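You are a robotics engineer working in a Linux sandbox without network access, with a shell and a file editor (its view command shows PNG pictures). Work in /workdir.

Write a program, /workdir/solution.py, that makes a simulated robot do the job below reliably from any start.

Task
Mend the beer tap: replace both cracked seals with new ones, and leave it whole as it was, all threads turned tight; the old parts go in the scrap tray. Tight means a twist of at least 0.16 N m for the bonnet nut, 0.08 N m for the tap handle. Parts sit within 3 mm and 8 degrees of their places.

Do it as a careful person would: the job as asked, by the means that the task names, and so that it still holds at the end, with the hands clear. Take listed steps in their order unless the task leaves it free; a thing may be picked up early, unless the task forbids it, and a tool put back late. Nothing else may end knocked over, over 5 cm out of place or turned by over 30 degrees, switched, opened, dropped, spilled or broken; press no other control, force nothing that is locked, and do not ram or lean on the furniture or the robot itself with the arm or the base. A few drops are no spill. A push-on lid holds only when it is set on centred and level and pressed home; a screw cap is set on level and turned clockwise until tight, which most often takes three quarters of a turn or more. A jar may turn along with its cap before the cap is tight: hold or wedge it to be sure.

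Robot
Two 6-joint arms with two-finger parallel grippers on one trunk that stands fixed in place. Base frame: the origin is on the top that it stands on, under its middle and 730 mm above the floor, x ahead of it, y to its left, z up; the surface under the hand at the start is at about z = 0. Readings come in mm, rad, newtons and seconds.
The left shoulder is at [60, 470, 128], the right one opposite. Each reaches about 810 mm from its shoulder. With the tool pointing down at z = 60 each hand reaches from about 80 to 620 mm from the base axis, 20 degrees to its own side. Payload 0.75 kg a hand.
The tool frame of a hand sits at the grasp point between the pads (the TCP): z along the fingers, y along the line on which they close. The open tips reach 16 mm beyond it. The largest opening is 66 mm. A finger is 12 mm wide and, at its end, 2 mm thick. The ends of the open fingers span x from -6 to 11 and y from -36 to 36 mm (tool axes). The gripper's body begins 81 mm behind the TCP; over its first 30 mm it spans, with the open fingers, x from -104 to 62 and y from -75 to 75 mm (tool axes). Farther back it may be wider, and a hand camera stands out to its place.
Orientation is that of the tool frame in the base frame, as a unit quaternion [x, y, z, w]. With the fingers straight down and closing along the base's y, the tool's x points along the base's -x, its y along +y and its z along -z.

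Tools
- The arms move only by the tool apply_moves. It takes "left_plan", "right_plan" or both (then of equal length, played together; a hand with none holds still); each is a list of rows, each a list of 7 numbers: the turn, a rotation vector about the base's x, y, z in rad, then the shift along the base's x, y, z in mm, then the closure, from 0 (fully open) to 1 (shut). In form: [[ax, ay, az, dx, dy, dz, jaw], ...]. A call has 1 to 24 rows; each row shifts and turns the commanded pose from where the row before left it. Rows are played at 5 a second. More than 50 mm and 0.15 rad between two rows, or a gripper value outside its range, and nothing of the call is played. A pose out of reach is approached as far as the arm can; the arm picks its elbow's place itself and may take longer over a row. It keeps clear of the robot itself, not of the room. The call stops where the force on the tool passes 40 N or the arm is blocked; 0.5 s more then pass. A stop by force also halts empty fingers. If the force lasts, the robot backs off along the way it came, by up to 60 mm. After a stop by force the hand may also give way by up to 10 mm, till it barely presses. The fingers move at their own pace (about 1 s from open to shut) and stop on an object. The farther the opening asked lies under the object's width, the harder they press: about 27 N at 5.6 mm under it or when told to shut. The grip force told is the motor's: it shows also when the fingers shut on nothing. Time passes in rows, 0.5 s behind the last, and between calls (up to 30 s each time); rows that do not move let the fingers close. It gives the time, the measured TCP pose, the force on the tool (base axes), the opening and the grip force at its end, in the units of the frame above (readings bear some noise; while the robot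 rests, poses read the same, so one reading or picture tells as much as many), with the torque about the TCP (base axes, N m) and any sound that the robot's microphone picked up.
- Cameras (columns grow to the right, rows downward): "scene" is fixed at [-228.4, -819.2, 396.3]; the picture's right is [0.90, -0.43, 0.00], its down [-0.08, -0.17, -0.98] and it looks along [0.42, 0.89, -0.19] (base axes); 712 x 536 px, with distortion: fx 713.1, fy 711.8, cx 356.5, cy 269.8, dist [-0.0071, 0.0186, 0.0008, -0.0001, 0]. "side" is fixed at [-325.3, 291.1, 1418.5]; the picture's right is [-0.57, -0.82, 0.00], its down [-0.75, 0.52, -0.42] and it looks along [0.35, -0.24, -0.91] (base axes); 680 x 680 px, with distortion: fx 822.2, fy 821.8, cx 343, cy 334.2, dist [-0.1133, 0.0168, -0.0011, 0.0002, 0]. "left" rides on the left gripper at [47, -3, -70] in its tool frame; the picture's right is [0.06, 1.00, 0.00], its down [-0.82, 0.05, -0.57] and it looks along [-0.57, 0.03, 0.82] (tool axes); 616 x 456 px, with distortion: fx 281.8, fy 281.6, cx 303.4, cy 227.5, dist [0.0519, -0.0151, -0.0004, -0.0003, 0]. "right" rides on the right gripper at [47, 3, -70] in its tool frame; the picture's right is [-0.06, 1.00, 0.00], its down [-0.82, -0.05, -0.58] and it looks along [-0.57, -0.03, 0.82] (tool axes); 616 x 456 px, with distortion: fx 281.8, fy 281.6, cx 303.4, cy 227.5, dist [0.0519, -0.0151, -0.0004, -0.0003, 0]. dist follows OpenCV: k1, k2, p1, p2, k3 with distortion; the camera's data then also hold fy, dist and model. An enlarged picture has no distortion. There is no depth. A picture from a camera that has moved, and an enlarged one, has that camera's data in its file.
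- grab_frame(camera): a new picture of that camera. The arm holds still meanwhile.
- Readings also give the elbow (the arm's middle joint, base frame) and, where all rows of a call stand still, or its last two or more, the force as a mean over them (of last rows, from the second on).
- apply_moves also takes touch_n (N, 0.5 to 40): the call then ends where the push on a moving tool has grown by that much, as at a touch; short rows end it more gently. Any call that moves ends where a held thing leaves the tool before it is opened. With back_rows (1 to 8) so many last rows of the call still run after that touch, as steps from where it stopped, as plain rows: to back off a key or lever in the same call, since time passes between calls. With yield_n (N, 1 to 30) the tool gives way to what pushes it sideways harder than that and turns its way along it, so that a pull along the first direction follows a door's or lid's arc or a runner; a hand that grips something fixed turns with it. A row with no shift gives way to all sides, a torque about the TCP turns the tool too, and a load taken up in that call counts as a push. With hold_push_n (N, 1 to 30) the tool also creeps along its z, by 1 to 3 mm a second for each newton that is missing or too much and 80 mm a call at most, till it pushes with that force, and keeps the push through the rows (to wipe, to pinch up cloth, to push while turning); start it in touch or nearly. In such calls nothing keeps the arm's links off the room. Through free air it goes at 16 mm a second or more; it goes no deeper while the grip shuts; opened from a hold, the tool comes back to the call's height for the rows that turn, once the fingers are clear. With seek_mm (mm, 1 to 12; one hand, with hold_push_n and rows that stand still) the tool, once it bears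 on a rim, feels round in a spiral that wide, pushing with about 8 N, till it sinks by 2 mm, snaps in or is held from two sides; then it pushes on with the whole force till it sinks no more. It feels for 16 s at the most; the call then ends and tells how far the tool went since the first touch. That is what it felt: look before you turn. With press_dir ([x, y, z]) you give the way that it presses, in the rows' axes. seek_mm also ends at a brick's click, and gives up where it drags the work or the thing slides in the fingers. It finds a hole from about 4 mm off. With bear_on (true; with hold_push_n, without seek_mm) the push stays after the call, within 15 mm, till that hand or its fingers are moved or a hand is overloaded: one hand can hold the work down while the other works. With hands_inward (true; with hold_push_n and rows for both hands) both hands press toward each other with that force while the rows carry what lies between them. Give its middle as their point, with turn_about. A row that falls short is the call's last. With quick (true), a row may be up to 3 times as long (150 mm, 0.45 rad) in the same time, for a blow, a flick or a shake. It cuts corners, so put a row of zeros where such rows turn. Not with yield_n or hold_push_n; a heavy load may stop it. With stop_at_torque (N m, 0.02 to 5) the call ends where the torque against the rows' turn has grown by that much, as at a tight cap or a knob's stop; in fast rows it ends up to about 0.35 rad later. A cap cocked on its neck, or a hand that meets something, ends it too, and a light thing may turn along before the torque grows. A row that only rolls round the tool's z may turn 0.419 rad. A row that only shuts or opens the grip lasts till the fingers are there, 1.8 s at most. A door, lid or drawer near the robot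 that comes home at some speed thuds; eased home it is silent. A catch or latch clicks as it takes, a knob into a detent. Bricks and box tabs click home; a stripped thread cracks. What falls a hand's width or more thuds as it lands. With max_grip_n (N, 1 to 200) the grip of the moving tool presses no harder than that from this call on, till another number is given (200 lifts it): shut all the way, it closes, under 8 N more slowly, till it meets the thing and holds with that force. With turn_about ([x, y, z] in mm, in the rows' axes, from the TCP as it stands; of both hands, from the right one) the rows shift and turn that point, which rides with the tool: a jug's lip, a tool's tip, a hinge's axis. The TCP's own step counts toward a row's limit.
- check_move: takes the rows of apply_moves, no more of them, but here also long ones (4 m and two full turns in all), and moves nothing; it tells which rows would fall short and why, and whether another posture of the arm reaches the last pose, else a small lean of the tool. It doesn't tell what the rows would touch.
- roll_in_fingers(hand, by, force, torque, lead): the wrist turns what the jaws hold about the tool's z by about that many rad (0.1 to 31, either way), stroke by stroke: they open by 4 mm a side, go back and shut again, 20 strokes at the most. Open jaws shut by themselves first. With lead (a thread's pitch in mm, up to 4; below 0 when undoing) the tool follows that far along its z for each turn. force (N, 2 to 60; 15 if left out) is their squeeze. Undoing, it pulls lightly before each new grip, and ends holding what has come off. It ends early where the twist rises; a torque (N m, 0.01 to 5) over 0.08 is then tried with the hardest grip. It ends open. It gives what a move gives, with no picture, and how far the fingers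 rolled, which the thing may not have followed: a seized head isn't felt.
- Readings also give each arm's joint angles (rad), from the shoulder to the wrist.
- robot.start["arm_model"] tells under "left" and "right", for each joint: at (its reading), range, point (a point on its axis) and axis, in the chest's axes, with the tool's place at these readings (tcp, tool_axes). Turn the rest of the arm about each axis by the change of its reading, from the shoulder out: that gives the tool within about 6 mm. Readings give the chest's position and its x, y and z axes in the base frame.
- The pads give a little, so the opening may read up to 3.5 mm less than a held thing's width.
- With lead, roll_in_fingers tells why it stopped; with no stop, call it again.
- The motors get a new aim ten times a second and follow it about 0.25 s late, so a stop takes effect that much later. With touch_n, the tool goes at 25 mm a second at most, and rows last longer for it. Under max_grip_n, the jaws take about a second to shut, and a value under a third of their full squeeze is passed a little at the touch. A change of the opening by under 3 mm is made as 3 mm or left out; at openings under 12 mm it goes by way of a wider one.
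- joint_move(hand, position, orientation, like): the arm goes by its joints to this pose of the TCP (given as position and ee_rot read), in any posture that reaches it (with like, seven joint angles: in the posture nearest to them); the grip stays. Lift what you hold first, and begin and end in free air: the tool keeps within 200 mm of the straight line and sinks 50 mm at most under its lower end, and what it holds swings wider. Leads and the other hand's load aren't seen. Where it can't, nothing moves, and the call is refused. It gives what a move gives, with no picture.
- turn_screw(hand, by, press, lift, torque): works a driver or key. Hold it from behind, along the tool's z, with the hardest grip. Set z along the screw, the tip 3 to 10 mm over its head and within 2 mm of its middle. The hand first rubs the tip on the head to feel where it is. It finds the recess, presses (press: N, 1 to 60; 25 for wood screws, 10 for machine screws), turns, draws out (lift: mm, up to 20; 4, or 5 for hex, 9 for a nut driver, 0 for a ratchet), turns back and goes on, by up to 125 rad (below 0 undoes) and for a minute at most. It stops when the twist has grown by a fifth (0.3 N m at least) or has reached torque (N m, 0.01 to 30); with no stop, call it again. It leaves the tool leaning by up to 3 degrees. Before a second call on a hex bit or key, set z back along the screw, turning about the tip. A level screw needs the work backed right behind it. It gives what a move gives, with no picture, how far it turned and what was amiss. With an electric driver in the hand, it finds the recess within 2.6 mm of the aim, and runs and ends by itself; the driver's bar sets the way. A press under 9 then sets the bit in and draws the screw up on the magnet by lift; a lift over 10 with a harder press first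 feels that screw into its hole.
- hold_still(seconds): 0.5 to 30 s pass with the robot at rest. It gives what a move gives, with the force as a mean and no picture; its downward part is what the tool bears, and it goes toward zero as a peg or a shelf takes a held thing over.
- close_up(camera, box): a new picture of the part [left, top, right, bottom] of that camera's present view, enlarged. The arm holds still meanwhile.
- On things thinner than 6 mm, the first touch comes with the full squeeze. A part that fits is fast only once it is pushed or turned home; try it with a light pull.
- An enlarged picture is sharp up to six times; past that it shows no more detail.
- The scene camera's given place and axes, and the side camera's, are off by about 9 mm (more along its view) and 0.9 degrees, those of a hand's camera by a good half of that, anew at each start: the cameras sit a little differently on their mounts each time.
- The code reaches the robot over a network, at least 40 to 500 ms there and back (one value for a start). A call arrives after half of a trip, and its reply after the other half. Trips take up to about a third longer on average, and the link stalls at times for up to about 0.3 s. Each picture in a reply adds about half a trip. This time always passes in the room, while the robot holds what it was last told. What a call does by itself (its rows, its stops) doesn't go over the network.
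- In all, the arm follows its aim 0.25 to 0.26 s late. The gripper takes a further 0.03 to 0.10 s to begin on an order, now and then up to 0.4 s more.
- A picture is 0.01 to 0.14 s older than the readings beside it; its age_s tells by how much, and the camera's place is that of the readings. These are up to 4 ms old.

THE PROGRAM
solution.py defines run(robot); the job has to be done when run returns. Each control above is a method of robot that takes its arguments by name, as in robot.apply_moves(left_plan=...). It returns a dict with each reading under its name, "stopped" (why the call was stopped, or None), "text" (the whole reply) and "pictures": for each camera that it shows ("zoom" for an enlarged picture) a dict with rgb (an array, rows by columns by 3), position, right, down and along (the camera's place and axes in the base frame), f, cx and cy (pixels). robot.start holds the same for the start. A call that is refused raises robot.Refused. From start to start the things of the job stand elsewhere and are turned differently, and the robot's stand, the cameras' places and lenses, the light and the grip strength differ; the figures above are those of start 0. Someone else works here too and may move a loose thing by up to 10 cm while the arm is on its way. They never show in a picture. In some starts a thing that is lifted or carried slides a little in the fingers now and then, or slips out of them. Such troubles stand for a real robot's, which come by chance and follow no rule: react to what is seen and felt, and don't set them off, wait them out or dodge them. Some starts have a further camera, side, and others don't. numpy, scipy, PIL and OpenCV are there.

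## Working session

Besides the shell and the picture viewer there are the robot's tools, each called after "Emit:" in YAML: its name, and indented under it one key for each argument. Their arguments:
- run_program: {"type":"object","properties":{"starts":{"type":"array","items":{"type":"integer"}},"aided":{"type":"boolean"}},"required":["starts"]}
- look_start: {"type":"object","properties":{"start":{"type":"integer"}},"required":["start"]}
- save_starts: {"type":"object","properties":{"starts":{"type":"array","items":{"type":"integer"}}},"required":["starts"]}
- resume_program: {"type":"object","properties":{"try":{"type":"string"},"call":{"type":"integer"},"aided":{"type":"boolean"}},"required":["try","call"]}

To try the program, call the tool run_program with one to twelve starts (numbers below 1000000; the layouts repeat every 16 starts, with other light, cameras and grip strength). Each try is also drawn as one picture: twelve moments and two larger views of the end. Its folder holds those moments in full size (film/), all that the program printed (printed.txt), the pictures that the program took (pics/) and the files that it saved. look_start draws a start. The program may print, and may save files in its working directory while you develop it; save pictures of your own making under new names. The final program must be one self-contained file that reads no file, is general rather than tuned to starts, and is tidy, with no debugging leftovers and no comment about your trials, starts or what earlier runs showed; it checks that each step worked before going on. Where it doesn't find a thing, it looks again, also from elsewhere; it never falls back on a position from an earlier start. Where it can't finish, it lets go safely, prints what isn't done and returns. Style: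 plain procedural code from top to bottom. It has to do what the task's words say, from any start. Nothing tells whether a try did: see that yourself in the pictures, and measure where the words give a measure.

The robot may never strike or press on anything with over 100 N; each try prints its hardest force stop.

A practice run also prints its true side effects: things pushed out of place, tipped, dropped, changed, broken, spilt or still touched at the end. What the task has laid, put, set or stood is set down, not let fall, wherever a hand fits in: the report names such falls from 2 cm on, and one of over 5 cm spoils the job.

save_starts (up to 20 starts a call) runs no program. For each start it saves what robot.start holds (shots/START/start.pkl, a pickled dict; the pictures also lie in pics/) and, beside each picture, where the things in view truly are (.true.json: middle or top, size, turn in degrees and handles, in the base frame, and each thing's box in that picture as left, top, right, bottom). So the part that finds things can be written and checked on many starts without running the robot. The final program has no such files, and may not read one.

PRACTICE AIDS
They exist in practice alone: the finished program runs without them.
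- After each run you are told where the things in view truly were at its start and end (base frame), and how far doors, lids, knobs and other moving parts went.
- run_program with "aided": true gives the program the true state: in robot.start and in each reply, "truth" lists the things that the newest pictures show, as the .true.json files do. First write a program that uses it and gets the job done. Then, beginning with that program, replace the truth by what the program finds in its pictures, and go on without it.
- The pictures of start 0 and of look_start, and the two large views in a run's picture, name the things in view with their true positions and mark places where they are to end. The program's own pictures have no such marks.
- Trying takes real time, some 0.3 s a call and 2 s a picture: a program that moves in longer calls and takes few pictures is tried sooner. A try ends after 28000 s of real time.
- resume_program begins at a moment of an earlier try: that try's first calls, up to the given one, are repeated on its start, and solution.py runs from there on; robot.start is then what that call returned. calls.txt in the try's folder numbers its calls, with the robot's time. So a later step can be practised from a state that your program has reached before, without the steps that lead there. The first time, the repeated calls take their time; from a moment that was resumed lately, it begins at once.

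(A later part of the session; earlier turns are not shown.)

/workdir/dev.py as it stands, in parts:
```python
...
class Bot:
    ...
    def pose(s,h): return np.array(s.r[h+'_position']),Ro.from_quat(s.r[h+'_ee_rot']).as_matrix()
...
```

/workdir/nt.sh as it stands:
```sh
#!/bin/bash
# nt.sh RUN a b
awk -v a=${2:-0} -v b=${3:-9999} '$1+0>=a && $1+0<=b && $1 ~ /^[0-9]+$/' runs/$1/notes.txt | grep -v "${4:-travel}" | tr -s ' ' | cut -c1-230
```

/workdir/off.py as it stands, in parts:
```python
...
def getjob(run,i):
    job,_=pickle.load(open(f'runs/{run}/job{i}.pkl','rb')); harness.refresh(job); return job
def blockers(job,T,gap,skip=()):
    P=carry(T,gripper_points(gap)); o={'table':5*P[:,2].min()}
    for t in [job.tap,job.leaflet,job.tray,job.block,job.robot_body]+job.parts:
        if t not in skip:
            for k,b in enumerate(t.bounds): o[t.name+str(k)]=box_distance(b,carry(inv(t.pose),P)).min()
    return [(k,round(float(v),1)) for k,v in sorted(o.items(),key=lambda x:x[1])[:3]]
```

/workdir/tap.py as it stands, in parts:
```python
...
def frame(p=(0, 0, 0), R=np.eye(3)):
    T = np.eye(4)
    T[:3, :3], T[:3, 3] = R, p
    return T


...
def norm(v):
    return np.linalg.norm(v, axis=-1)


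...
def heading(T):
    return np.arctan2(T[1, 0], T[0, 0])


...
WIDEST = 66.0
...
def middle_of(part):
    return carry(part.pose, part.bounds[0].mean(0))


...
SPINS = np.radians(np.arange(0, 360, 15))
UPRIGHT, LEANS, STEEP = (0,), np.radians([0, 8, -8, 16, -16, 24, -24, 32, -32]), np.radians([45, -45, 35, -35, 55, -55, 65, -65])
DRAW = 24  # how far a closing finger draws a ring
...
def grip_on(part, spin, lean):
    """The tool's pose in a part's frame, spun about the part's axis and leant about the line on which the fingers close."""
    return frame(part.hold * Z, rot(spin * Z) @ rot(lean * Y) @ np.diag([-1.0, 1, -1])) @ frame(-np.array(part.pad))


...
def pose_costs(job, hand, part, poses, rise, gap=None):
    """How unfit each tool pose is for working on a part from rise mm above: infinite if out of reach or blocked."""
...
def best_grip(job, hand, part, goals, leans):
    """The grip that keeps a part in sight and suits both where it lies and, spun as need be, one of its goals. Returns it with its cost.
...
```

```bash
cd /workdir; cat off.py fs.py lg.py refit.py
```

```text
import pickle,harness,tap,numpy as np
from tap import *
np.set_printoptions(precision=1,suppress=True,linewidth=200)
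def getjob(run,i):
    job,_=pickle.load(open(f'runs/{run}/job{i}.pkl','rb')); harness.refresh(job); return job
def blockers(job,T,gap,skip=()):
    P=carry(T,gripper_points(gap)); o={'table':5*P[:,2].min()}
    for t in [job.tap,job.leaflet,job.tray,job.block,job.robot_body]+job.parts:
        if t not in skip:
            for k,b in enumerate(t.bounds): o[t.name+str(k)]=box_distance(b,carry(inv(t.pose),P)).min()
    return [(k,round(float(v),1)) for k,v in sorted(o.items(),key=lambda x:x[1])[:3]]
"""fs.py run:a:b ... -> contact sheet of overlays"""
import sys,glob,cv2
from refit import sheet
ims=[]
for s in sys.argv[1:]:
    d,a,b=s.split(':')
    for f in sorted(glob.glob(f'runs/{d}/fit_*.jpg')):
        if int(a)<=int(f.split('_')[-2])<=int(b):
            im=cv2.imread(f); cv2.putText(im,d[4:],(5,25),0,.8,(0,255,255),2); ims.append(im)
sheet(ims); print(len(ims))
import sys,pickle,numpy as np,re
d=sys.argv[1]; a,b=int(sys.argv[2]),int(sys.argv[3]); pat=sys.argv[4:] 
L=pickle.load(open(f'runs/{d}/log.pkl','rb')); base=int(open(f'runs/{d}/notes.txt').read().split()[0])
if ' == 0 ' in open(f'runs/{d}/notes.txt').readline(): base=0
for i,(n,k,r) in enumerate(L):
    c=base+i
    if not a<=c<=b: continue
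    h='left' if 'left_plan' in k or k.get('camera')=='left' or k.get('hand')=='left' else 'right'
    s=f'{c} {n[:5]} {h[0]}'
    if n=='apply_moves':
        P=np.array(k[h+'_plan']); s+=' %d d%s j%.2f'%(len(P),P[:,3:6].sum(0).round(1),P[-1,6])+''.join(f' {x}={v}' for x,v in k.items() if 'plan' not in x)
    if h+'_position' in r: s+=f" p{r[h+'_position']} F{r[h+'_wrist_force']} M{r[h+'_moment'][2]} g{r[h+'_finger_gap']}/{r[h+'_finger_force']} q{r[h+'_joint angles'][6]:.2f} {r['stopped'] or ''} {r.get('sound') or ''}"
    if pat: s+=' '+str([(t['name'],t.get('centre'),t.get('yaw'),t.get('tilt')) for t in r.get('truth') or [] if any(p in t['name'] for p in pat)])
    print(s.replace(', ',','))
"""refit.py 'glob of view files' name  -> refit with the present models, contact sheet"""
import sys,glob,pickle,cv2,numpy as np,tap
from tap import *
np.set_printoptions(precision=2,suppress=True,linewidth=200)
def fresh():
    class R:
        start={'pictures':{h:{'f':1,'cx':1,'cy':1,'rgb':np.zeros((1,1,3))} for h in('left','right')}}
    tr,sw=tap.take_readings,tap.swing_to; tap.take_readings=tap.swing_to=lambda *a:None
    j=tap.begin(R); tap.take_readings,tap.swing_to=tr,sw
    return {t.name:t for t in j.parts+[j.tap,j.tray,j.block]}
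MK=fresh()
def load(f):
    d=pickle.load(open(f,'rb')); rgb=cv2.imdecode(d['rgb'],1)
    r,g,b=cv2.split(cv2.GaussianBlur(rgb.astype(np.float32),(0,0),0.8))
    v=SimpleNamespace(**{**d,'rgb':rgb,'hidden':cv2.imdecode(d['hidden'],0),'file':f},channels=cv2.merge([(r+g+b)/280,2*(r-b)/(r+b+30),2*(r-g)/(r+g+30)]))
    return v
def again(t):
    return Thing(**{**vars(MK[t.name]),'pose':t.pose})
def rebuilt(v):
    thing,others,spread,pivot,slide,*sq=v.call
    if thing.name=='tap':
        parts=[]
        parts=[MK[name] for name in v.extra]
        t=assembly(thing.pose,parts)
    else: t=again(thing)
    return t,[again(o) for o in others],spread,pivot,slide,*sq
def draw(v,label):
    im=(255*(v.rgb/255.)**0.7).astype(np.uint8); im[v.hidden>0]=im[v.hidden>0]//2+np.array([0,0,40],np.uint8)
    for uv,found in getattr(v,'debug',[])[-1:]:
        for p,f in zip(uv,found): cv2.circle(im,tuple((p*16).astype(int)),20,(0,255,0) if f else (255,0,255),-1,cv2.LINE_AA,4)
    cv2.putText(im,label,(5,445),0,.8,(255,255,0),2); return im[...,::-1]
def sheet(ims,cols=None):
    cols=cols or (2 if len(ims)<=4 else 3 if len(ims)<=9 else 4 if len(ims)<=16 else 5)
    ims=ims+[ims[0]*0]*(-len(ims)%cols); m=np.vstack([np.hstack(ims[i:i+cols]) for i in range(0,len(ims),cols)])
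    s=min(1,1600/m.shape[1]); cv2.imwrite('tmp/m.png',cv2.resize(m,None,fx=s,fy=s,interpolation=cv2.INTER_AREA))
def views(pat,name):
    for f in sorted(glob.glob(f'runs/{pat}.pkl')):
        d=pickle.load(open(f,'rb'))
        if name in d['name'] and d.get('call'): yield load(f)
if __name__=='__main__':
    ims=[]; below=float(sys.argv[3]) if len(sys.argv)>3 else 2
    for v in views(sys.argv[1],sys.argv[2]):
        a=rebuilt(v); T,share,n=fit_thing(v,*a); D=inv(a[0].pose)@T
        tag=v.file.split('/')[1]+' '+v.file.split('_')[-2]
        if share<below:
            print(tag,v.label,'->',round(share,2),n,T[:3,3]-a[0].pose[:3,3],np.degrees(rotvec(D[:3,:3]))); ims.append(draw(v,'%s %.2f'%(tag,share)))
    sheet(ims[:20])
```

```bash
cd /workdir; ./nt.sh 066_start19 380 900 xxx | head -90; tail -12 runs/066_start19/printed.txt
```

```text
383 ERR lower new seal [0.7 0.2 -0.3] tool [-0.6 0.2 0.4]
383 settled 3 [0.3 -0.3 0.1] lag [-1.8 2.2 2.3] [1.0 -0.4 -0.2] elbow 1.11 [-0.2 0.1 -0.3]
383 down 9 [-0.3 0.3 8.9] 0.00
384 down 6 [-0.5 -0.5 7.8] 0.70
385 down 3 [-0.6 0.4 7.2] 1.50
386 down 0 [-0.4 -0.3 4.3] 1.70
387 down -1.50 [-0.6 0.1 3.2] 2.00
388 down -3.00 [-0.5 0.1 1.4] 1.70
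389 down -4.50 [-0.8 0.2 -0.1] 1.30
393 tap right 0.94 291 [-0.2 -0.2 0.1] [0.0 -0.2 -0.3]
395 askew lower new seal [72.5 0.0 0.0 34.1 29.5 35.7 33.0 33.3 0.0] [-0.5 0.0 -0.2] 0.47
395 CENTRE 88.89
396 travel right [177.8 13.6 128.0] via [132.1 128.0] merit 0.00
398 settled 0 [-1.2 0.3 -4.7] lag [-2.4 2.4 -1.4] [0.8 -0.4 -0.0] elbow 1.04 [-0.4 -0.0 0.3]
400 tap right 0.77 231 [-0.2 1.0 1.8] [0.1 0.6 0.5]
402 settled 1 [0.1 -0.4 0.7] lag [-2.4 3.0 -1.2] [0.6 -0.5 -0.1] elbow 1.07 [-0.1 -0.2 -0.0]
407 tap right 0.82 259 [-0.2 -0.1 0.5] [0.1 0.1 0.0]
409 askew lower new seal [65.0 26.1 23.5 28.6 26.4 26.1 32.3 29.5 26.3] [0.3 -0.5 0.2] 0.11
409 TRUTH [(w seal,176,0,93,-23,0),( lever,232,352,172,-179,1),(w seal,81,6,5,-64,0),(et nut,177,-122,20,-139,0),(handle,117,120,35,-24,0)]
409 == 8 put the lever back
409 travel right [230.0 -360.0 200.0] via [128.4 200.0] merit -0.63
410 travel left [177.7 12.2 185.2] via [200.6 200.2] merit 0.00
412 ERR lever [0.7 0.6 -0.3] tool [-0.7 -0.7 0.3]
412 settled 0 [-1.7 0.3 -1.5] lag [0.1 -0.5 3.8] [-1.3 -0.2 0.0] elbow 0.85 [0.1 -0.0 0.2]
414 in hand 0.95 1 [1.1 0.1 41.5] [-0.1 -0.1 0.0]
416 tap left 0.86 268 [0.1 -0.8 -0.4] [0.3 -0.0 -0.1]
418 askew lower new seal [38.4 28.6 0.0 0.0 0.0 24.4 25.9 31.9 27.9] [0.2 -1.4 2.5] 12.72
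418 FIND lower new seal
419 travel left [230.0 360.0 200.0] via [200.5 200.5] merit 0.00
420 travel right [145.5 -120.7 253.6] via [194.6 253.6] merit 0.00
423 tap right 0.85 288 [-0.7 2.6 -4.6] [-0.3 -1.3 -0.2]
425 askew lower new seal [78.4 0.0 0.0 0.0 0.0 35.2 46.2 42.0 29.8] [0.2 0.0 0.7] 0.24
425 CENTRE 88.89
426 travel right [177.8 13.6 128.0] via [241.2 128.0] merit 0.00
428 settled 0 [0.1 0.3 -0.0] lag [-2.3 3.1 -1.2] [0.6 -0.3 -0.0] elbow 1.05 [0.0 0.3 0.2]
430 tap right 0.79 235 [0.7 -2.5 4.1] [0.3 1.0 0.1]
431 settled 0 [-0.3 0.4 -0.1] lag [-2.4 3.3 -1.3] [0.6 -0.2 0.0] elbow 1.07 [-0.1 0.3 0.1]
436 tap right 0.83 261 [-0.1 0.1 0.3] [-0.0 0.3 0.1]
438 askew lower new seal [64.2 29.7 26.8 36.9 27.6 25.8 24.5 35.6 25.5] [0.7 -0.2 0.1] 0.07
438 travel right [230.0 -360.0 200.0] via [129.8 200.0] merit 0.00
439 travel left [177.8 11.9 185.2] via [201.4 200.2] merit 0.00
441 ERR lever [-0.0 0.2 -0.0] tool [-0.2 0.0 0.0]
441 settled 0 [-0.9 -0.4 -3.8] lag [-0.3 -0.7 1.0] [-1.2 -0.2 0.1] elbow 0.87 [0.3 0.1 0.1]
443 in hand 0.95 1 [0.9 0.1 42.8] [-0.1 -0.2 0.0]
445 tap left 0.85 269 [0.1 0.2 -0.0] [-0.0 0.1 -0.0]
446 ERR lever [-0.0 0.3 -0.6] tool [-0.3 0.0 0.6]
446 settled 0 [-0.1 -0.2 -0.4] lag [-0.3 -0.9 0.8] [-1.2 -0.1 0.2] elbow 0.92 [0.1 0.2 0.2]
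446 down 31 [0.1 0.2 31.4] 0.00
447 down 28 [-0.2 1.7 25.9] 0.30
448 down 25 [-0.0 0.5 25.3] -0.70
449 down 22 [0.2 0.7 21.9] -0.50
450 down 19 [0.5 0.5 19.3] -1.10
451 down 16 [0.6 0.0 18.3] -1.10
452 down 13 [0.6 0.3 14.2] -0.50
453 down 10 [0.6 0.0 11.6] -0.40
454 down 7 [0.4 0.5 7.5] -0.50
455 down 4 [0.5 0.8 5.0] -0.80
456 down 1 [0.8 0.0 2.3] 1.70
457 down -0.50 [0.8 0.0 1.6] 1.50
458 down -2.00 [0.8 0.0 0.0] 1.60
459 down -3.50 [0.7 0.0 -1.5] 3.50
463 tap left 0.81 316 [-1.0 -0.2 0.7] [0.1 -0.4 0.0]
465 part lever 0.86 [0.3 0.5 -1.2] [-0.2 -0.1 0.0]
465 TRUTH [(w seal,176,0,93,-23,0),( lever,176,0,110,-97,0),(w seal,81,6,5,-64,0),(et nut,177,-122,20,-139,0),(handle,117,120,35,-24,0)]
465 == 9 fit the upper new seal
465 ready? left inf
465 HOOK left
466 TROUBLE the left hand can't get at the upper new seal
468 FIND upper new seal
469 travel left [89.6 34.9 60.9] via [239.0 135.9] merit 0.00
472 tap left 0.60 148 [1.8 3.0 0.3] [0.0 0.0 -0.3]
472 tap left 0.84 207 [-0.8 3.4 3.9] [-0.3 2.6 -0.3]
474 loose upper new seal 0.86 [82.6 18.7 1.2] 2 8
474 ready? left inf
474 HOOK left
475 grip 12.29 [-20.8 12.0 0.0 60.0]
475 travel left [57.5 43.3 55.7] via [70.7 70.7] merit 0.00
476 STOP left ["left hand out of reach, approached as far as the arm canrow 13 (row 13: the arm would meet the robot's body; short by 6.0 mm and 0.0 rad)"]
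476 TROUBLE the left arm was stopped on its way: out of reach
478 FIND upper new seal
479 travel left [81.5 39.3 60.9] via [98.7 60.9] merit -0.96
482 tap left 0.84 192 [-0.6 0.2 1.8] [-0.2 0.1 -0.1]
484 loose upper new seal 0.87 [82.5 19.1 1.5] 3 8
484 ready? left inf
484 HOOK left
485 grip 11.73 [-20.8 12.0 0.0 60.0]
485 travel left [57.5 43.7 55.7] via [130.7 130.7 130.7] merit 0.00
486 STOP left ["left hand out of reach, approached as far as the arm canrow 17 (row 17: the arm would meet the robot's body; short by 5.0 mm and 0.0 rad)"]
486 TROUBLE the left arm was stopped on its way: out of reach
488 FIND upper new seal
532 ['465 == 9 fit the upper new seal'] Trouble("the left hand doesn't get where it is sent") 
466  left hand can't get at the upper new seal | 476  left arm was stopped on its way: out of reach | 486  left arm was stopped on its way: out of reach | 496  left arm was stopped on its way: out of reach | 506  left arm was stopped on its way: out of reach | 532  left hand doesn't get where it is sent
```

View /workdir/runs/066_start19/film.png

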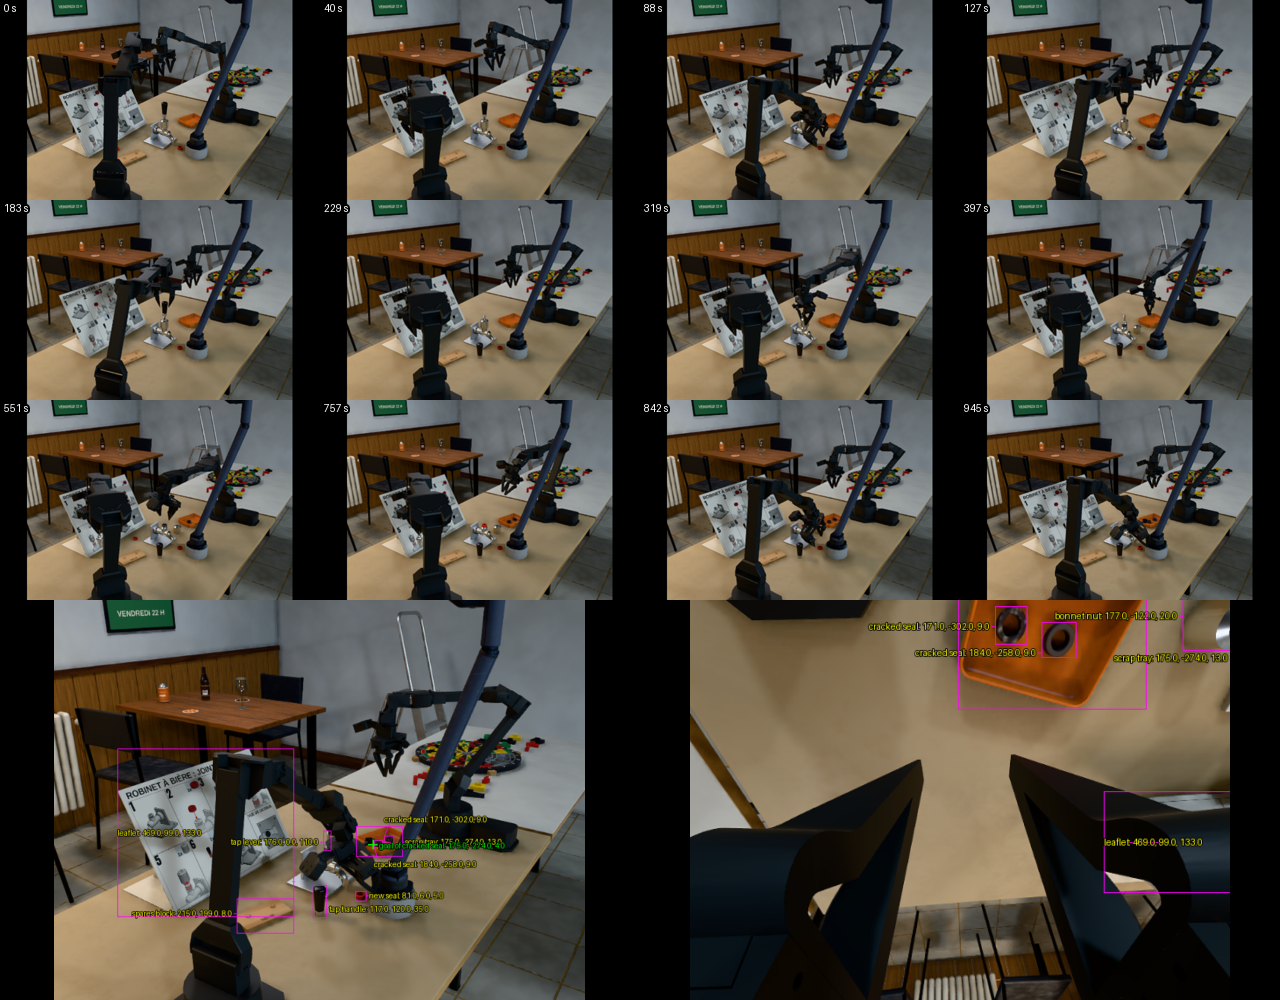

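```bash
cd /workdir; cat > tmp/h1.py <<'E'
from off import *
for run,i in (('066_start19',9),('065_start19',1),('066_start19',5),('066_start19',2)):
  try: job=getjob(run,i)
  except Exception as e: print(e); continue
  print(run,i,'tap',job.tap.pose[:3,3],np.degrees(heading(job.tap.pose)),[(p.name[-10:],p.pose[:3,3]) for p in job.parts])
  ring=min(job.new,key=lambda s:norm(s.pose[:2,3]-[81,10]))
  for pos in (ring.pose[:3,3].copy(),[82.6,18.7,0]):
    ring.pose=frame(pos)
    for hand in job.hands:
      level = frame(middle_of(ring) - 1.0 * Z)
      keys=list(product(SPINS, LEANS[:7], (-1, 1)))
      ways = [(level @ grip_on(ring, spin, lean), side * Y) for spin, lean, side in keys]
      costs = sum(pose_costs(job, hand, ring, [T @ frame((WIDEST / 2 + 1 + drawn) * way) for T, way in ways], 45, WIDEST) / 2 for drawn in (0, DRAW))
      print(pos,hand.name,hand.shift,'grip',best_grip(job,hand,ring,[],LEANS)[1])
      for k in np.argsort(costs)[:4]:
        if np.isfinite(costs[k]):
          T,way=ways[k]; P=T@frame((WIDEST/2+1)*way)
          print('   ',np.degrees(keys[k][:2]),keys[k][2],round(costs[k],1),P[:3,3],blockers(job,P,WIDEST,[ring]),blockers(job,P@frame(DRAW*way),WIDEST,[ring]))
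E
PYTHONPATH=. python tmp/h1.py
```

```text
Traceback (most recent call last):
  File "/workdir/tmp/h1.py", line 1, in <module>
    from off import *
  File "/workdir/off.py", line 1, in <module>
    import pickle,harness,tap,numpy as np
  File "/workdir/harness.py", line 2, in <module>
    import dev,devlog,tap
  File "/workdir/devlog.py", line 1, in <module>
    import numpy as np, cv2, pickle
ModuleNotFoundError: No module named 'cv2'
```

```bash
cd /workdir; echo $PYTHONPATH; cat > py <<'E'
#!/bin/bash
PYTHONPATH=/workdir:$PYTHONPATH exec python "$@"
E
chmod +x py; ./py tmp/h1.py
```

```text
066_start19 9 tap [177.7  10.7   0. ] -1.1146960072518668 [('tap handle', array([120.1, 130.4,   0. ])), ('bonnet nut', array([ 180.8, -111.1,    0. ])), ('lever', array([178. ,  11.3,  97.3])), ('acked seal', array([ 179.7, -295. ,    3.4])), ('acked seal', array([ 190.7, -249.1,    3.4])), ('r new seal', array([177.7,  10.7,  88.5])), ('r new seal', array([91. , 14.3, -0.6]))]
[91.  14.3 -0.6] left [-4.5  2.4 -1.8] grip inf
[91.  14.3 -0.6] right [ 7.3 -2.2  1.6] grip inf
[82.6, 18.7, 0] left [-4.5  2.4 -1.8] grip inf
    [60. 24.] 1 12.4 [57.5 43.3 21.3] [('robot0', 2.8), ('robot1', 4.6), ('tap2', 7.9)] [('robot2', 4.0), ('robot1', 4.6), ('robot0', 13.4)]
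[82.6, 18.7, 0] right [ 7.3 -2.2  1.6] grip inf
065_start19 1 tap [177.4  10.6   0. ] -1.0729681120171644 [('tap handle', array([177.4,  10.6, 140.7])), ('bonnet nut', array([177.4,  10.6,  84.1])), ('lever', array([177.4,  10.6,  98.5])), ('acked seal', array([177.4,  10.6,  88.5])), ('acked seal', array([177.4,  10.6, 108.5])), ('r new seal', array([318.7, 190.8,  -0.6])), ('r new seal', array([82.5, 18.9, -0.6]))]
[82.5 18.9 -0.6] left [-5.5  5.9 -0. ] grip inf
    [180.   0.] -1 6.7 [79.6 52.9 23.2] [('tap2', 5.2), ('robot2', 5.9), ('robot1', 10.6)] [('tap2', 5.2), ('robot1', 10.6), ('robot0', 12.1)]
    [60. 24.] 1 11.9 [57.4 43.5 20.7] [('robot0', 3.1), ('robot1', 4.0), ('tap2', 8.1)] [('robot1', 4.0), ('robot2', 4.2), ('robot0', 13.3)]
[82.5 18.9 -0.6] right [-2.2  1.2  1.7] grip inf
    [180.   0.] -1 6.8 [79.6 52.9 23.2] [('tap2', 5.2), ('robot2', 5.9), ('robot1', 10.6)] [('tap2', 5.2), ('robot1', 10.6), ('robot0', 12.1)]
[82.6, 18.7, 0] left [-5.5  5.9 -0. ] grip inf
    [180.   0.] -1 6.3 [79.7 52.7 23.8] [('tap2', 5.6), ('robot2', 5.7), ('robot1', 10.7)] [('tap2', 5.6), ('robot1', 10.7), ('robot0', 12.6)]
    [60. 24.] 1 12.4 [57.5 43.3 21.3] [('robot0', 2.8), ('robot1', 4.6), ('tap2', 7.8)] [('robot2', 4.0), ('robot1', 4.6), ('robot0', 13.4)]
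[82.6, 18.7, 0] right [-2.2  1.2  1.7] grip inf
    [180.   0.] -1 6.4 [79.7 52.7 23.8] [('tap2', 5.6), ('robot2', 5.7), ('robot1', 10.7)] [('tap2', 5.6), ('robot1', 10.7), ('robot0', 12.6)]
066_start19 5 tap [177.7  10.7   0. ] -1.1146960072518668 [('tap handle', array([120.1, 130.4,   0. ])), ('bonnet nut', array([ 180.8, -111.1,    0. ])), ('lever', array([177.7,  10.7,  98.5])), ('acked seal', array([177.7,  10.7,  88.5])), ('acked seal', array([ 190.7, -249.1,    3.4])), ('r new seal', array([309.6,  70. ,  -0.6])), ('r new seal', array([91. , 14.3, -0.6]))]
[91.  14.3 -0.6] left [-4.3  2.6 -2.2] grip inf
[91.  14.3 -0.6] right [ 7.5 -2.1 -1.3] grip inf
[82.6, 18.7, 0] left [-4.3  2.6 -2.2] grip inf
    [60. 24.] 1 12.4 [57.5 43.3 21.3] [('robot0', 2.8), ('robot1', 4.6), ('tap2', 7.9)] [('robot2', 4.0), ('robot1', 4.6), ('robot0', 13.4)]
[82.6, 18.7, 0] right [ 7.5 -2.1 -1.3] grip inf
066_start19 2 tap [177.7  10.7   0. ] -1.1146960072518668 [('tap handle', array([120.1, 130.4,   0. ])), ('bonnet nut', array([177.7,  10.7,  84.1])), ('lever', array([177.7,  10.7,  98.5])), ('acked seal', array([177.7,  10.7,  88.5])), ('acked seal', array([177.7,  10.7, 108.5])), ('r new seal', array([319.2, 190.7,  -0.6])), ('r new seal', array([91. , 14.3, -0.6]))]
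[91.  14.3 -0.6] left [-4.3  2.6 -4.4] grip inf
[91.  14.3 -0.6] right [-1.8  1.4  2.2] grip inf
[82.6, 18.7, 0] left [-4.3  2.6 -4.4] grip inf
    [60. 24.] 1 12.4 [57.5 43.3 21.3] [('robot0', 2.8), ('robot1', 4.6), ('tap2', 7.9)] [('robot2', 4.0), ('robot1', 4.6), ('robot0', 13.4)]
[82.6, 18.7, 0] right [-1.8  1.4  2.2] grip inf
```

```bash
cd /workdir; ./nt.sh 066_start19 0 60 xxx | grep -v "travel.*335"; ./nt.sh 065_start19 0 60 | grep -e loose -e spot; python fs.py 066_start19:36:60
```

```text
2 == 0 find the tap and the new seals
16 travel left [230.0 360.0 200.0] via [337.8 200.0] merit 0.00
31 tap left 0.97 143 [-0.8 -0.5 -0.6] [0.2 0.8 0.1]
31 tap left 0.93 545 [0.8 0.6 0.7] [-0.2 -0.7 -0.1]
31 tap left 0.90 231 [1.8 -0.6 0.8] [0.3 -0.5 -0.0]
31 tap left 0.00 0 [0.0 0.0 0.0] [0.0 0.0 0.0]
31 tap left 0.00 0 [0.0 0.0 0.0] [0.0 0.0 0.0]
31 tap right 0.95 107 [2.4 -1.5 -1.5] [-1.8 -0.9 -0.2]
31 tap right 0.94 462 [-1.1 1.7 0.5] [0.9 0.7 0.1]
31 tap right 0.95 521 [-1.0 0.1 1.0] [0.9 0.2 0.1]
31 tap right 1.00 99 [-1.4 -0.0 1.6] [0.6 -0.4 0.2]
31 spot [321.5 190.2 8.0]
32 travel right [230.0 -360.0 200.0] via [339.0 200.0] merit 0.00
33 travel left [321.5 190.2 64.5] via [195.9 64.5] merit 0.00
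36 loose lower new seal 0.79 [319.2 190.7 0.6] 6 77773445454337000000000000
36 spot [84.7 17.4 8.0]
37 travel left [83.6 37.9 60.9] via [223.0 223.0] merit -0.43
40 tap left 0.59 118 [-2.2 4.9 0.5] [-0.2 0.2 -0.2]
40 tap left 0.61 121 [-0.9 4.3 1.5] [-0.3 1.3 0.1]
42 loose upper new seal 0.90 [91.0 14.3 -2.6] 1 9
42 SURVEY [177.7 10.7 0.0] -1.11 [array([319., 191.]), array([91., 14.])]
42 TRUTH [(w seal,317,185,5,43,0),( lever,175,0,109,-90,0),(w seal,81,6,5,-64,0),(et nut,175,0,103,-90,0),(handle,175,0,175,-90,0)]
42 == 1 unscrew the tap handle
42 TAKE left tap handle
43 grip 3.23 [0.0 -0.0 0.0 -1.1]
43 travel left [177.7 10.7 240.0] via [225.3 240.0] merit 0.00
46 tap left 0.93 405 [-4.7 1.9 -1.8] [-0.3 0.5 0.1]
48 askew tap handle [76.3 42.8 45.3 42.2 52.3 38.5 46.2 34.1 46.8] [-0.1 0.1 1.2] 0.12
52 settled 1 [0.6 1.2 0.6] lag [0.8 1.4 8.7] [-1.6 -0.5 -0.1] elbow 0.73 [-1.1 -0.3 -0.1]
54 tap left 0.93 431 [-0.4 0.2 -0.4] [-0.0 -0.1 -0.1]
56 part tap handle 0.80 [0.0 0.1 -0.7] [0.0 -0.1 -0.0]
57 settled 0 [0.5 0.2 0.6] lag [1.0 1.5 9.0] [-1.9 -0.4 0.1] elbow 0.80 [-0.6 0.1 0.3]
59 gap 26.00
60 pull 8 0.70 -25.60 26.00
31 spot [321.1 190.0 8.0]
36 loose lower new seal 0.82 [318.7 190.8 0.5] 6 77873445444347000000000000
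36 spot [84.3 17.2 8.0]
42 loose upper new seal 0.83 [82.5 18.9 1.1] 2 8
8
```

View /workdir/tmp/m.png

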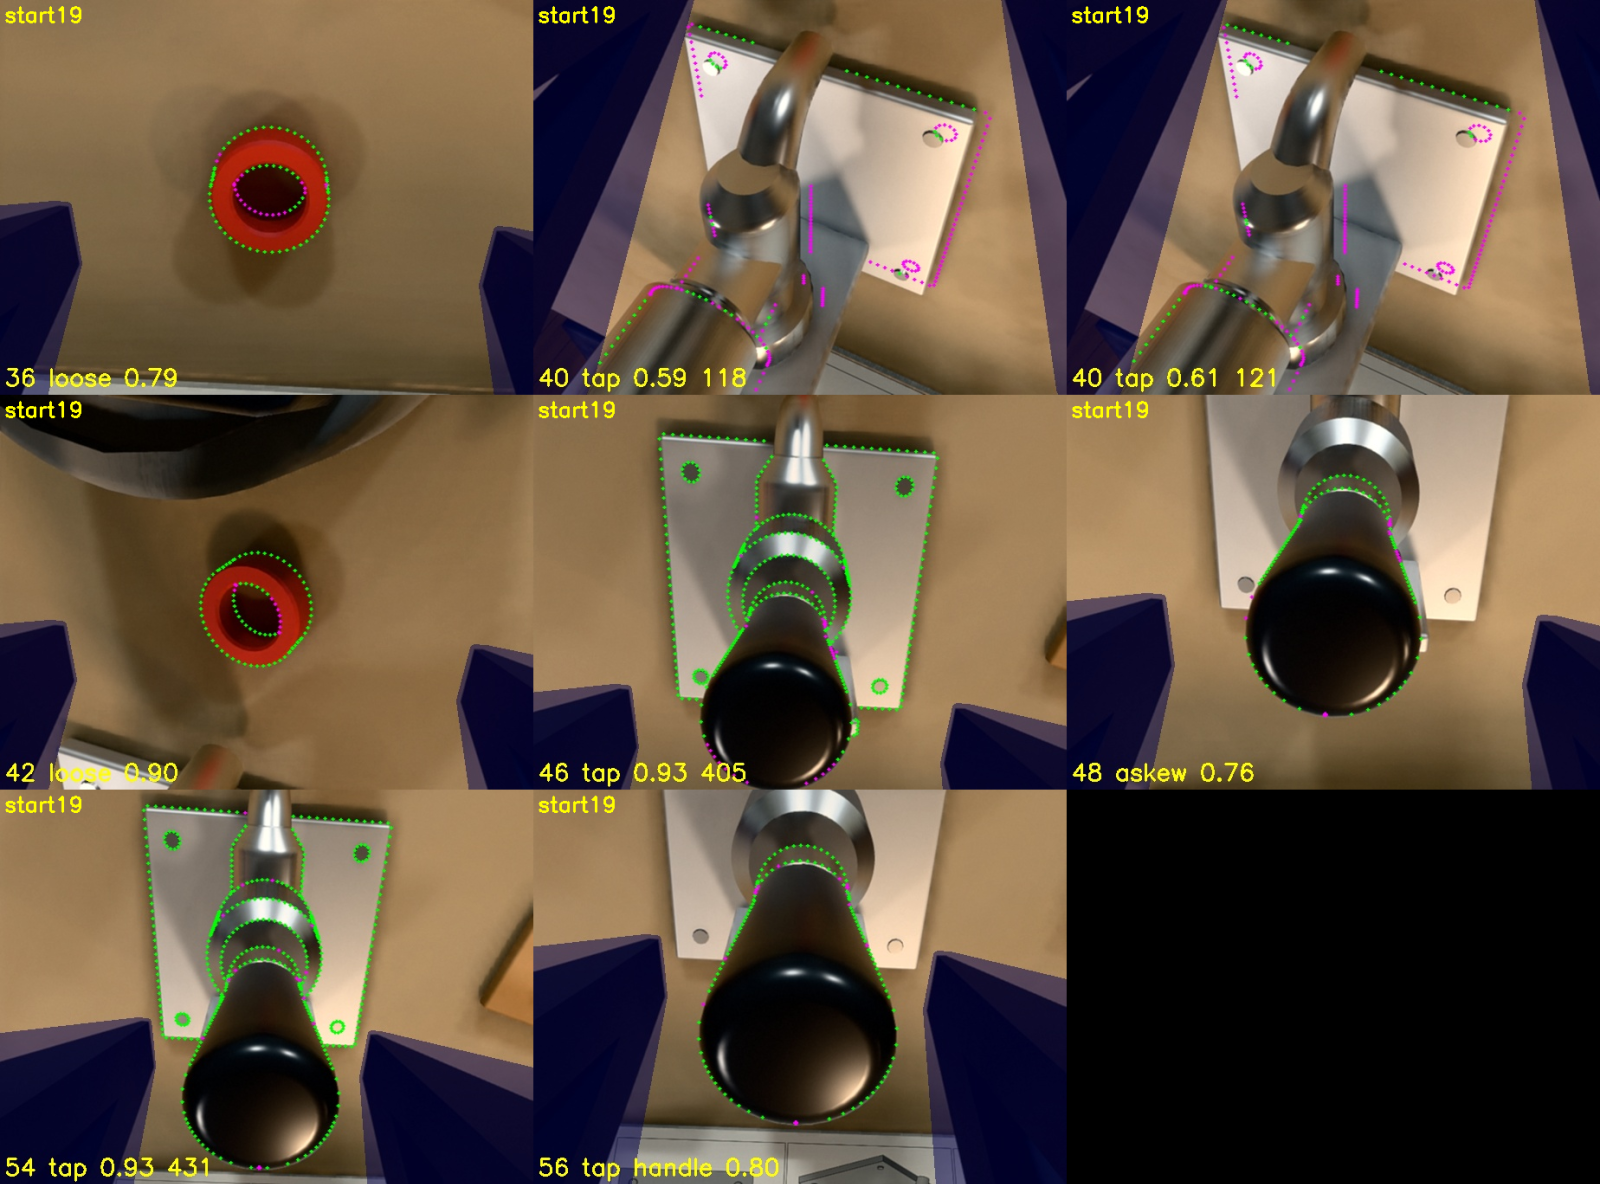

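```bash
cd /workdir; ./nt.sh 066_start25 285 345 xxx | cut -c1-170; echo; python lg.py 066_start25 303 312 seal | cut -c1-330; grep -i -e slid -e slip -e moved runs/066_start25/printed.txt runs/066_start25/calls.txt | head
```

```text
288 tap right 0.85 178 [0.7 1.8 4.7] [0.2 0.2 0.3]
290 loose lower new seal 0.93 [254.0 -18.6 7.8] 1 9
293 settled 0 [-1.3 0.9 -1.7] lag [-0.8 1.4 -2.1] [0.3 -0.3 0.2] elbow 1.08 [0.1 -0.1 -0.2]
295 part lower new seal 0.75 [0.4 -0.3 0.1] [0.0 -0.6 -0.0]
297 settled 1 [-0.3 0.5 -0.7] lag [-1.0 2.0 -3.2] [0.4 -0.4 0.3] elbow 1.10 [0.0 -0.1 0.1]
302 pinch 21.40 21.10 2.77
302 gap 21.10
305 in hand 0.64 35 [3.5 0.3 21.2] [-0.0 8.5 0.0]
305 travel right [171.4 -46.2 145.0] via [126.6 145.0] merit 0.00
306 STOP right stopped in row 3 (right hand): the force on the tool passed its limit at 40 N (the readings are from after the stop); the commanded pose is now the measure
306 TROUBLE the right arm was stopped on its way: stopped in row 3 (right hand): the force on the tool passed its limit at 40 N (the readings are from after the stop); th
309 in hand 0.00 35 [3.5 0.3 21.2] [-0.0 8.5 0.0]
312 TROUBLE the lower new seal isn't in the fingers
314 FIND lower new seal
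315 travel right [250.7 -20.7 72.5] via [184.9 72.5] merit 0.00
318 tap right 0.75 172 [-0.0 -0.4 -0.7] [-0.1 -0.5 -0.1]
320 loose lower new seal 0.00 [251.1 -20.8 7.9] 0 0
320 travel right [230.0 -360.0 200.0] via [125.3 200.0] merit 0.00
322 travel left [50.0 170.0 335.0] via [208.3 335.0] merit 0.00
325 travel left [140.0 170.0 335.0] via [348.8 335.0] merit 0.00
328 travel left [230.0 170.0 335.0] via [351.8 335.0] merit 0.00
331 travel left [320.0 170.0 335.0] via [349.4 335.0] merit 0.00
334 travel left [230.0 360.0 200.0] via [351.9 200.0] merit 0.00
335 travel right [50.0 -170.0 335.0] via [202.9 335.0] merit 0.00
338 travel right [140.0 -170.0 335.0] via [339.4 335.0] merit 0.00
341 travel right [230.0 -170.0 335.0] via [340.8 335.0] merit 0.00
344 travel right [320.0 -170.0 335.0] via [341.1 335.0] merit 0.00

303 apply r 7 d[-0.2 -0.6 57.3] j0.68 p[251.1,-22.1,60.7] F[0.4,4.0,-9.1] M-0.04 g21.4/3.7 q-2.53   [('new seal',[261.0,200.0,5.0],-57.0,0),('new seal',[253.0,-28.0,49.0],25.0,7)]
304 hold_ r p[251.1,-22.2,61.4] F[0.6,3.9,-7.3] M-0.06 g21.3/3.2 q-2.53   [('new seal',[261.0,200.0,5.0],-57.0,0),('new seal',[253.0,-28.0,50.0],25.0,7)]
305 close r [('new seal',[261.0,200.0,5.0],-57.0,0),('new seal',[253.0,-28.0,50.0],25.0,7)]
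306 apply r 24 d[-60.6 -19.5  54.1] j0.68 p[251.4,-21.1,72.2] F[3.1,7.7,2.5] M-0.05 g21.1/3.1 q-2.53 stopped in row 3 (right hand): the force on the tool passed its limit at 40 N (the readings are from after the stop); the commanded pose is now the measured one  [('new seal',[261.0,200.0,5.0],-57.0,0),('new seal',[253.0,-27.0,60
307 apply r 8 d[-1.   2.  61.8] j0.68 p[252.1,-20.1,120.3] F[2.2,4.1,-6.5] M-0.07 g20.4/0.0 q-2.53   [('new seal',[261.0,200.0,5.0],-57.0,0),('new seal',[291.0,-58.0,5.0],130.0,0)]
308 hold_ r p[252.5,-20.1,121.1] F[2.2,5.2,-4.6] M0.0 g20.4/0.0 q-2.53   [('new seal',[261.0,200.0,5.0],-57.0,0),('new seal',[291.0,-58.0,5.0],130.0,0)]
309 close r [('new seal',[261.0,200.0,5.0],-57.0,0),('new seal',[291.0,-58.0,5.0],130.0,0)]
310 apply r 1 d[0. 0. 0.] j0.68 p[252.1,-19.9,122.4] F[3.2,5.6,-5.3] M-0.02 g20.4/0.0 q-2.53   [('new seal',[261.0,200.0,5.0],-57.0,0),('new seal',[291.0,-58.0,5.0],130.0,0)]
311 apply r 1 d[0. 0. 0.] j0.68 p[252.1,-19.8,122.7] F[2.4,6.7,-5.1] M-0.05 g20.4/0.1 q-2.53   [('new seal',[261.0,200.0,5.0],-57.0,0),('new seal',[291.0,-58.0,5.0],130.0,0)]
312 apply r 1 d[0. 0. 0.] j0.68 p[252.2,-19.6,122.9] F[2.7,6.2,-3.5] M-0.03 g20.4/0.0 q-2.53   [('new seal',[261.0,200.0,5.0],-57.0,0),('new seal',[291.0,-58.0,5.0],130.0,0)]
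```

```bash
cd /workdir; ./nt.sh 066_start26 300 352 | cut -c1-170; echo; ./nt.sh 066_start26 530 546 | cut -c1-170; echo; ./nt.sh 066_start26 600 625 | cut -c1-170
```

```text
300 pinch 21.70 22.10 0.13
305 pinch 21.20 21.10 0.03
310 pinch 20.70 21.10 0.10
310 gap 21.10
313 in hand 0.00 7 [0.9 0.0 25.7] [-0.0 -16.1 0.0]
316 TROUBLE the lower cracked seal isn't in the fingers
318 FIND lower cracked seal
322 tap right 0.87 298 [0.9 0.2 1.1] [-0.0 -1.0 -0.5]
324 askew lower cracked seal [70.3 0.0 31.2 0.0 42.9 48.4 51.6 31.7 0.0] [-0.5 -0.4 -0.3] 0.11
327 tray [0.0 -5.0 0.0]
327 ready? right 12.17
327 TAKE right lower cracked seal
328 grip 12.47 [8.1 0.2 -0.0 -89.5]
331 tap right 0.89 289 [-0.9 0.8 1.1] [0.7 0.5 1.0]
333 askew lower cracked seal [55.2 0.0 0.0 45.6 42.7 53.8 47.6 0.0 39.7] [1.2 0.2 2.6] 13.24
333 grip 12.50 [8.0 -13.1 0.0 -88.5]
336 tap right 0.84 268 [0.0 -1.3 -3.0] [-1.1 0.2 -0.3]
338 askew lower cracked seal [64.1 0.0 0.0 52.3 53.2 40.0 0.0 33.3 44.4] [-0.5 -0.7 -0.2] 0.16
338 grip 12.50 [7.9 0.2 -0.0 -89.5]
341 tap right 0.88 288 [-0.1 1.3 2.9] [1.0 -0.2 0.3]
343 askew lower cracked seal [49.2 0.0 0.0 48.2 54.7 50.0 47.6 0.0 39.7] [1.0 0.7 3.0] 13.05
343 grip 14.17 [6.9 -8.9 0.0 -88.2]
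346 tap right 0.89 312 [0.2 -0.6 -2.4] [-0.7 0.3 0.1]
348 askew lower cracked seal [50.8 0.0 0.0 61.6 50.8 42.2 36.5 34.9 39.1] [-1.3 0.6 2.6] 12.96
348 TROUBLE the lower cracked seal can't be made out
350 FIND lower cracked seal

532 pinch 21.40 21.40 1.00
537 pinch 20.90 21.10 1.47
537 gap 21.10
540 in hand 0.00 35 [6.4 0.0 21.8] [-0.0 15.4 0.0]
543 TROUBLE the upper new seal isn't in the fingers
545 FIND upper new seal

600 down -2.50 [-0.4 1.6 1.4] -1.80
601 down -4.00 [-0.2 1.5 0.9] -0.90
602 down -5.50 [0.0 1.4 -0.5] 1.20
606 tap left 0.83 307 [0.8 -0.8 0.0] [0.2 0.2 0.1]
608 part upper new seal 0.57 [0.3 0.3 -0.6] [-0.5 0.1 0.0]
608 TRUTH [(w seal,275,51,113,-179,0),( lever,275,50,109,-95,0),(w seal,275,50,93,112,0),(et nut,360,208,20,17,0),(handle,188,137,35,-24,0)]
608 == 10 screw the bonnet nut tight
608 ready? left 4.42
608 TAKE left bonnet nut
609 grip 4.12 [0.0 0.0 -0.0 0.0]
612 loose bonnet nut 0.00 [359.7 209.7 0.0] 0 0
612 TROUBLE the bonnet nut isn't where it was
614 FIND bonnet nut
618 loose bonnet nut 0.00 [359.7 209.7 0.0] 0 0
```

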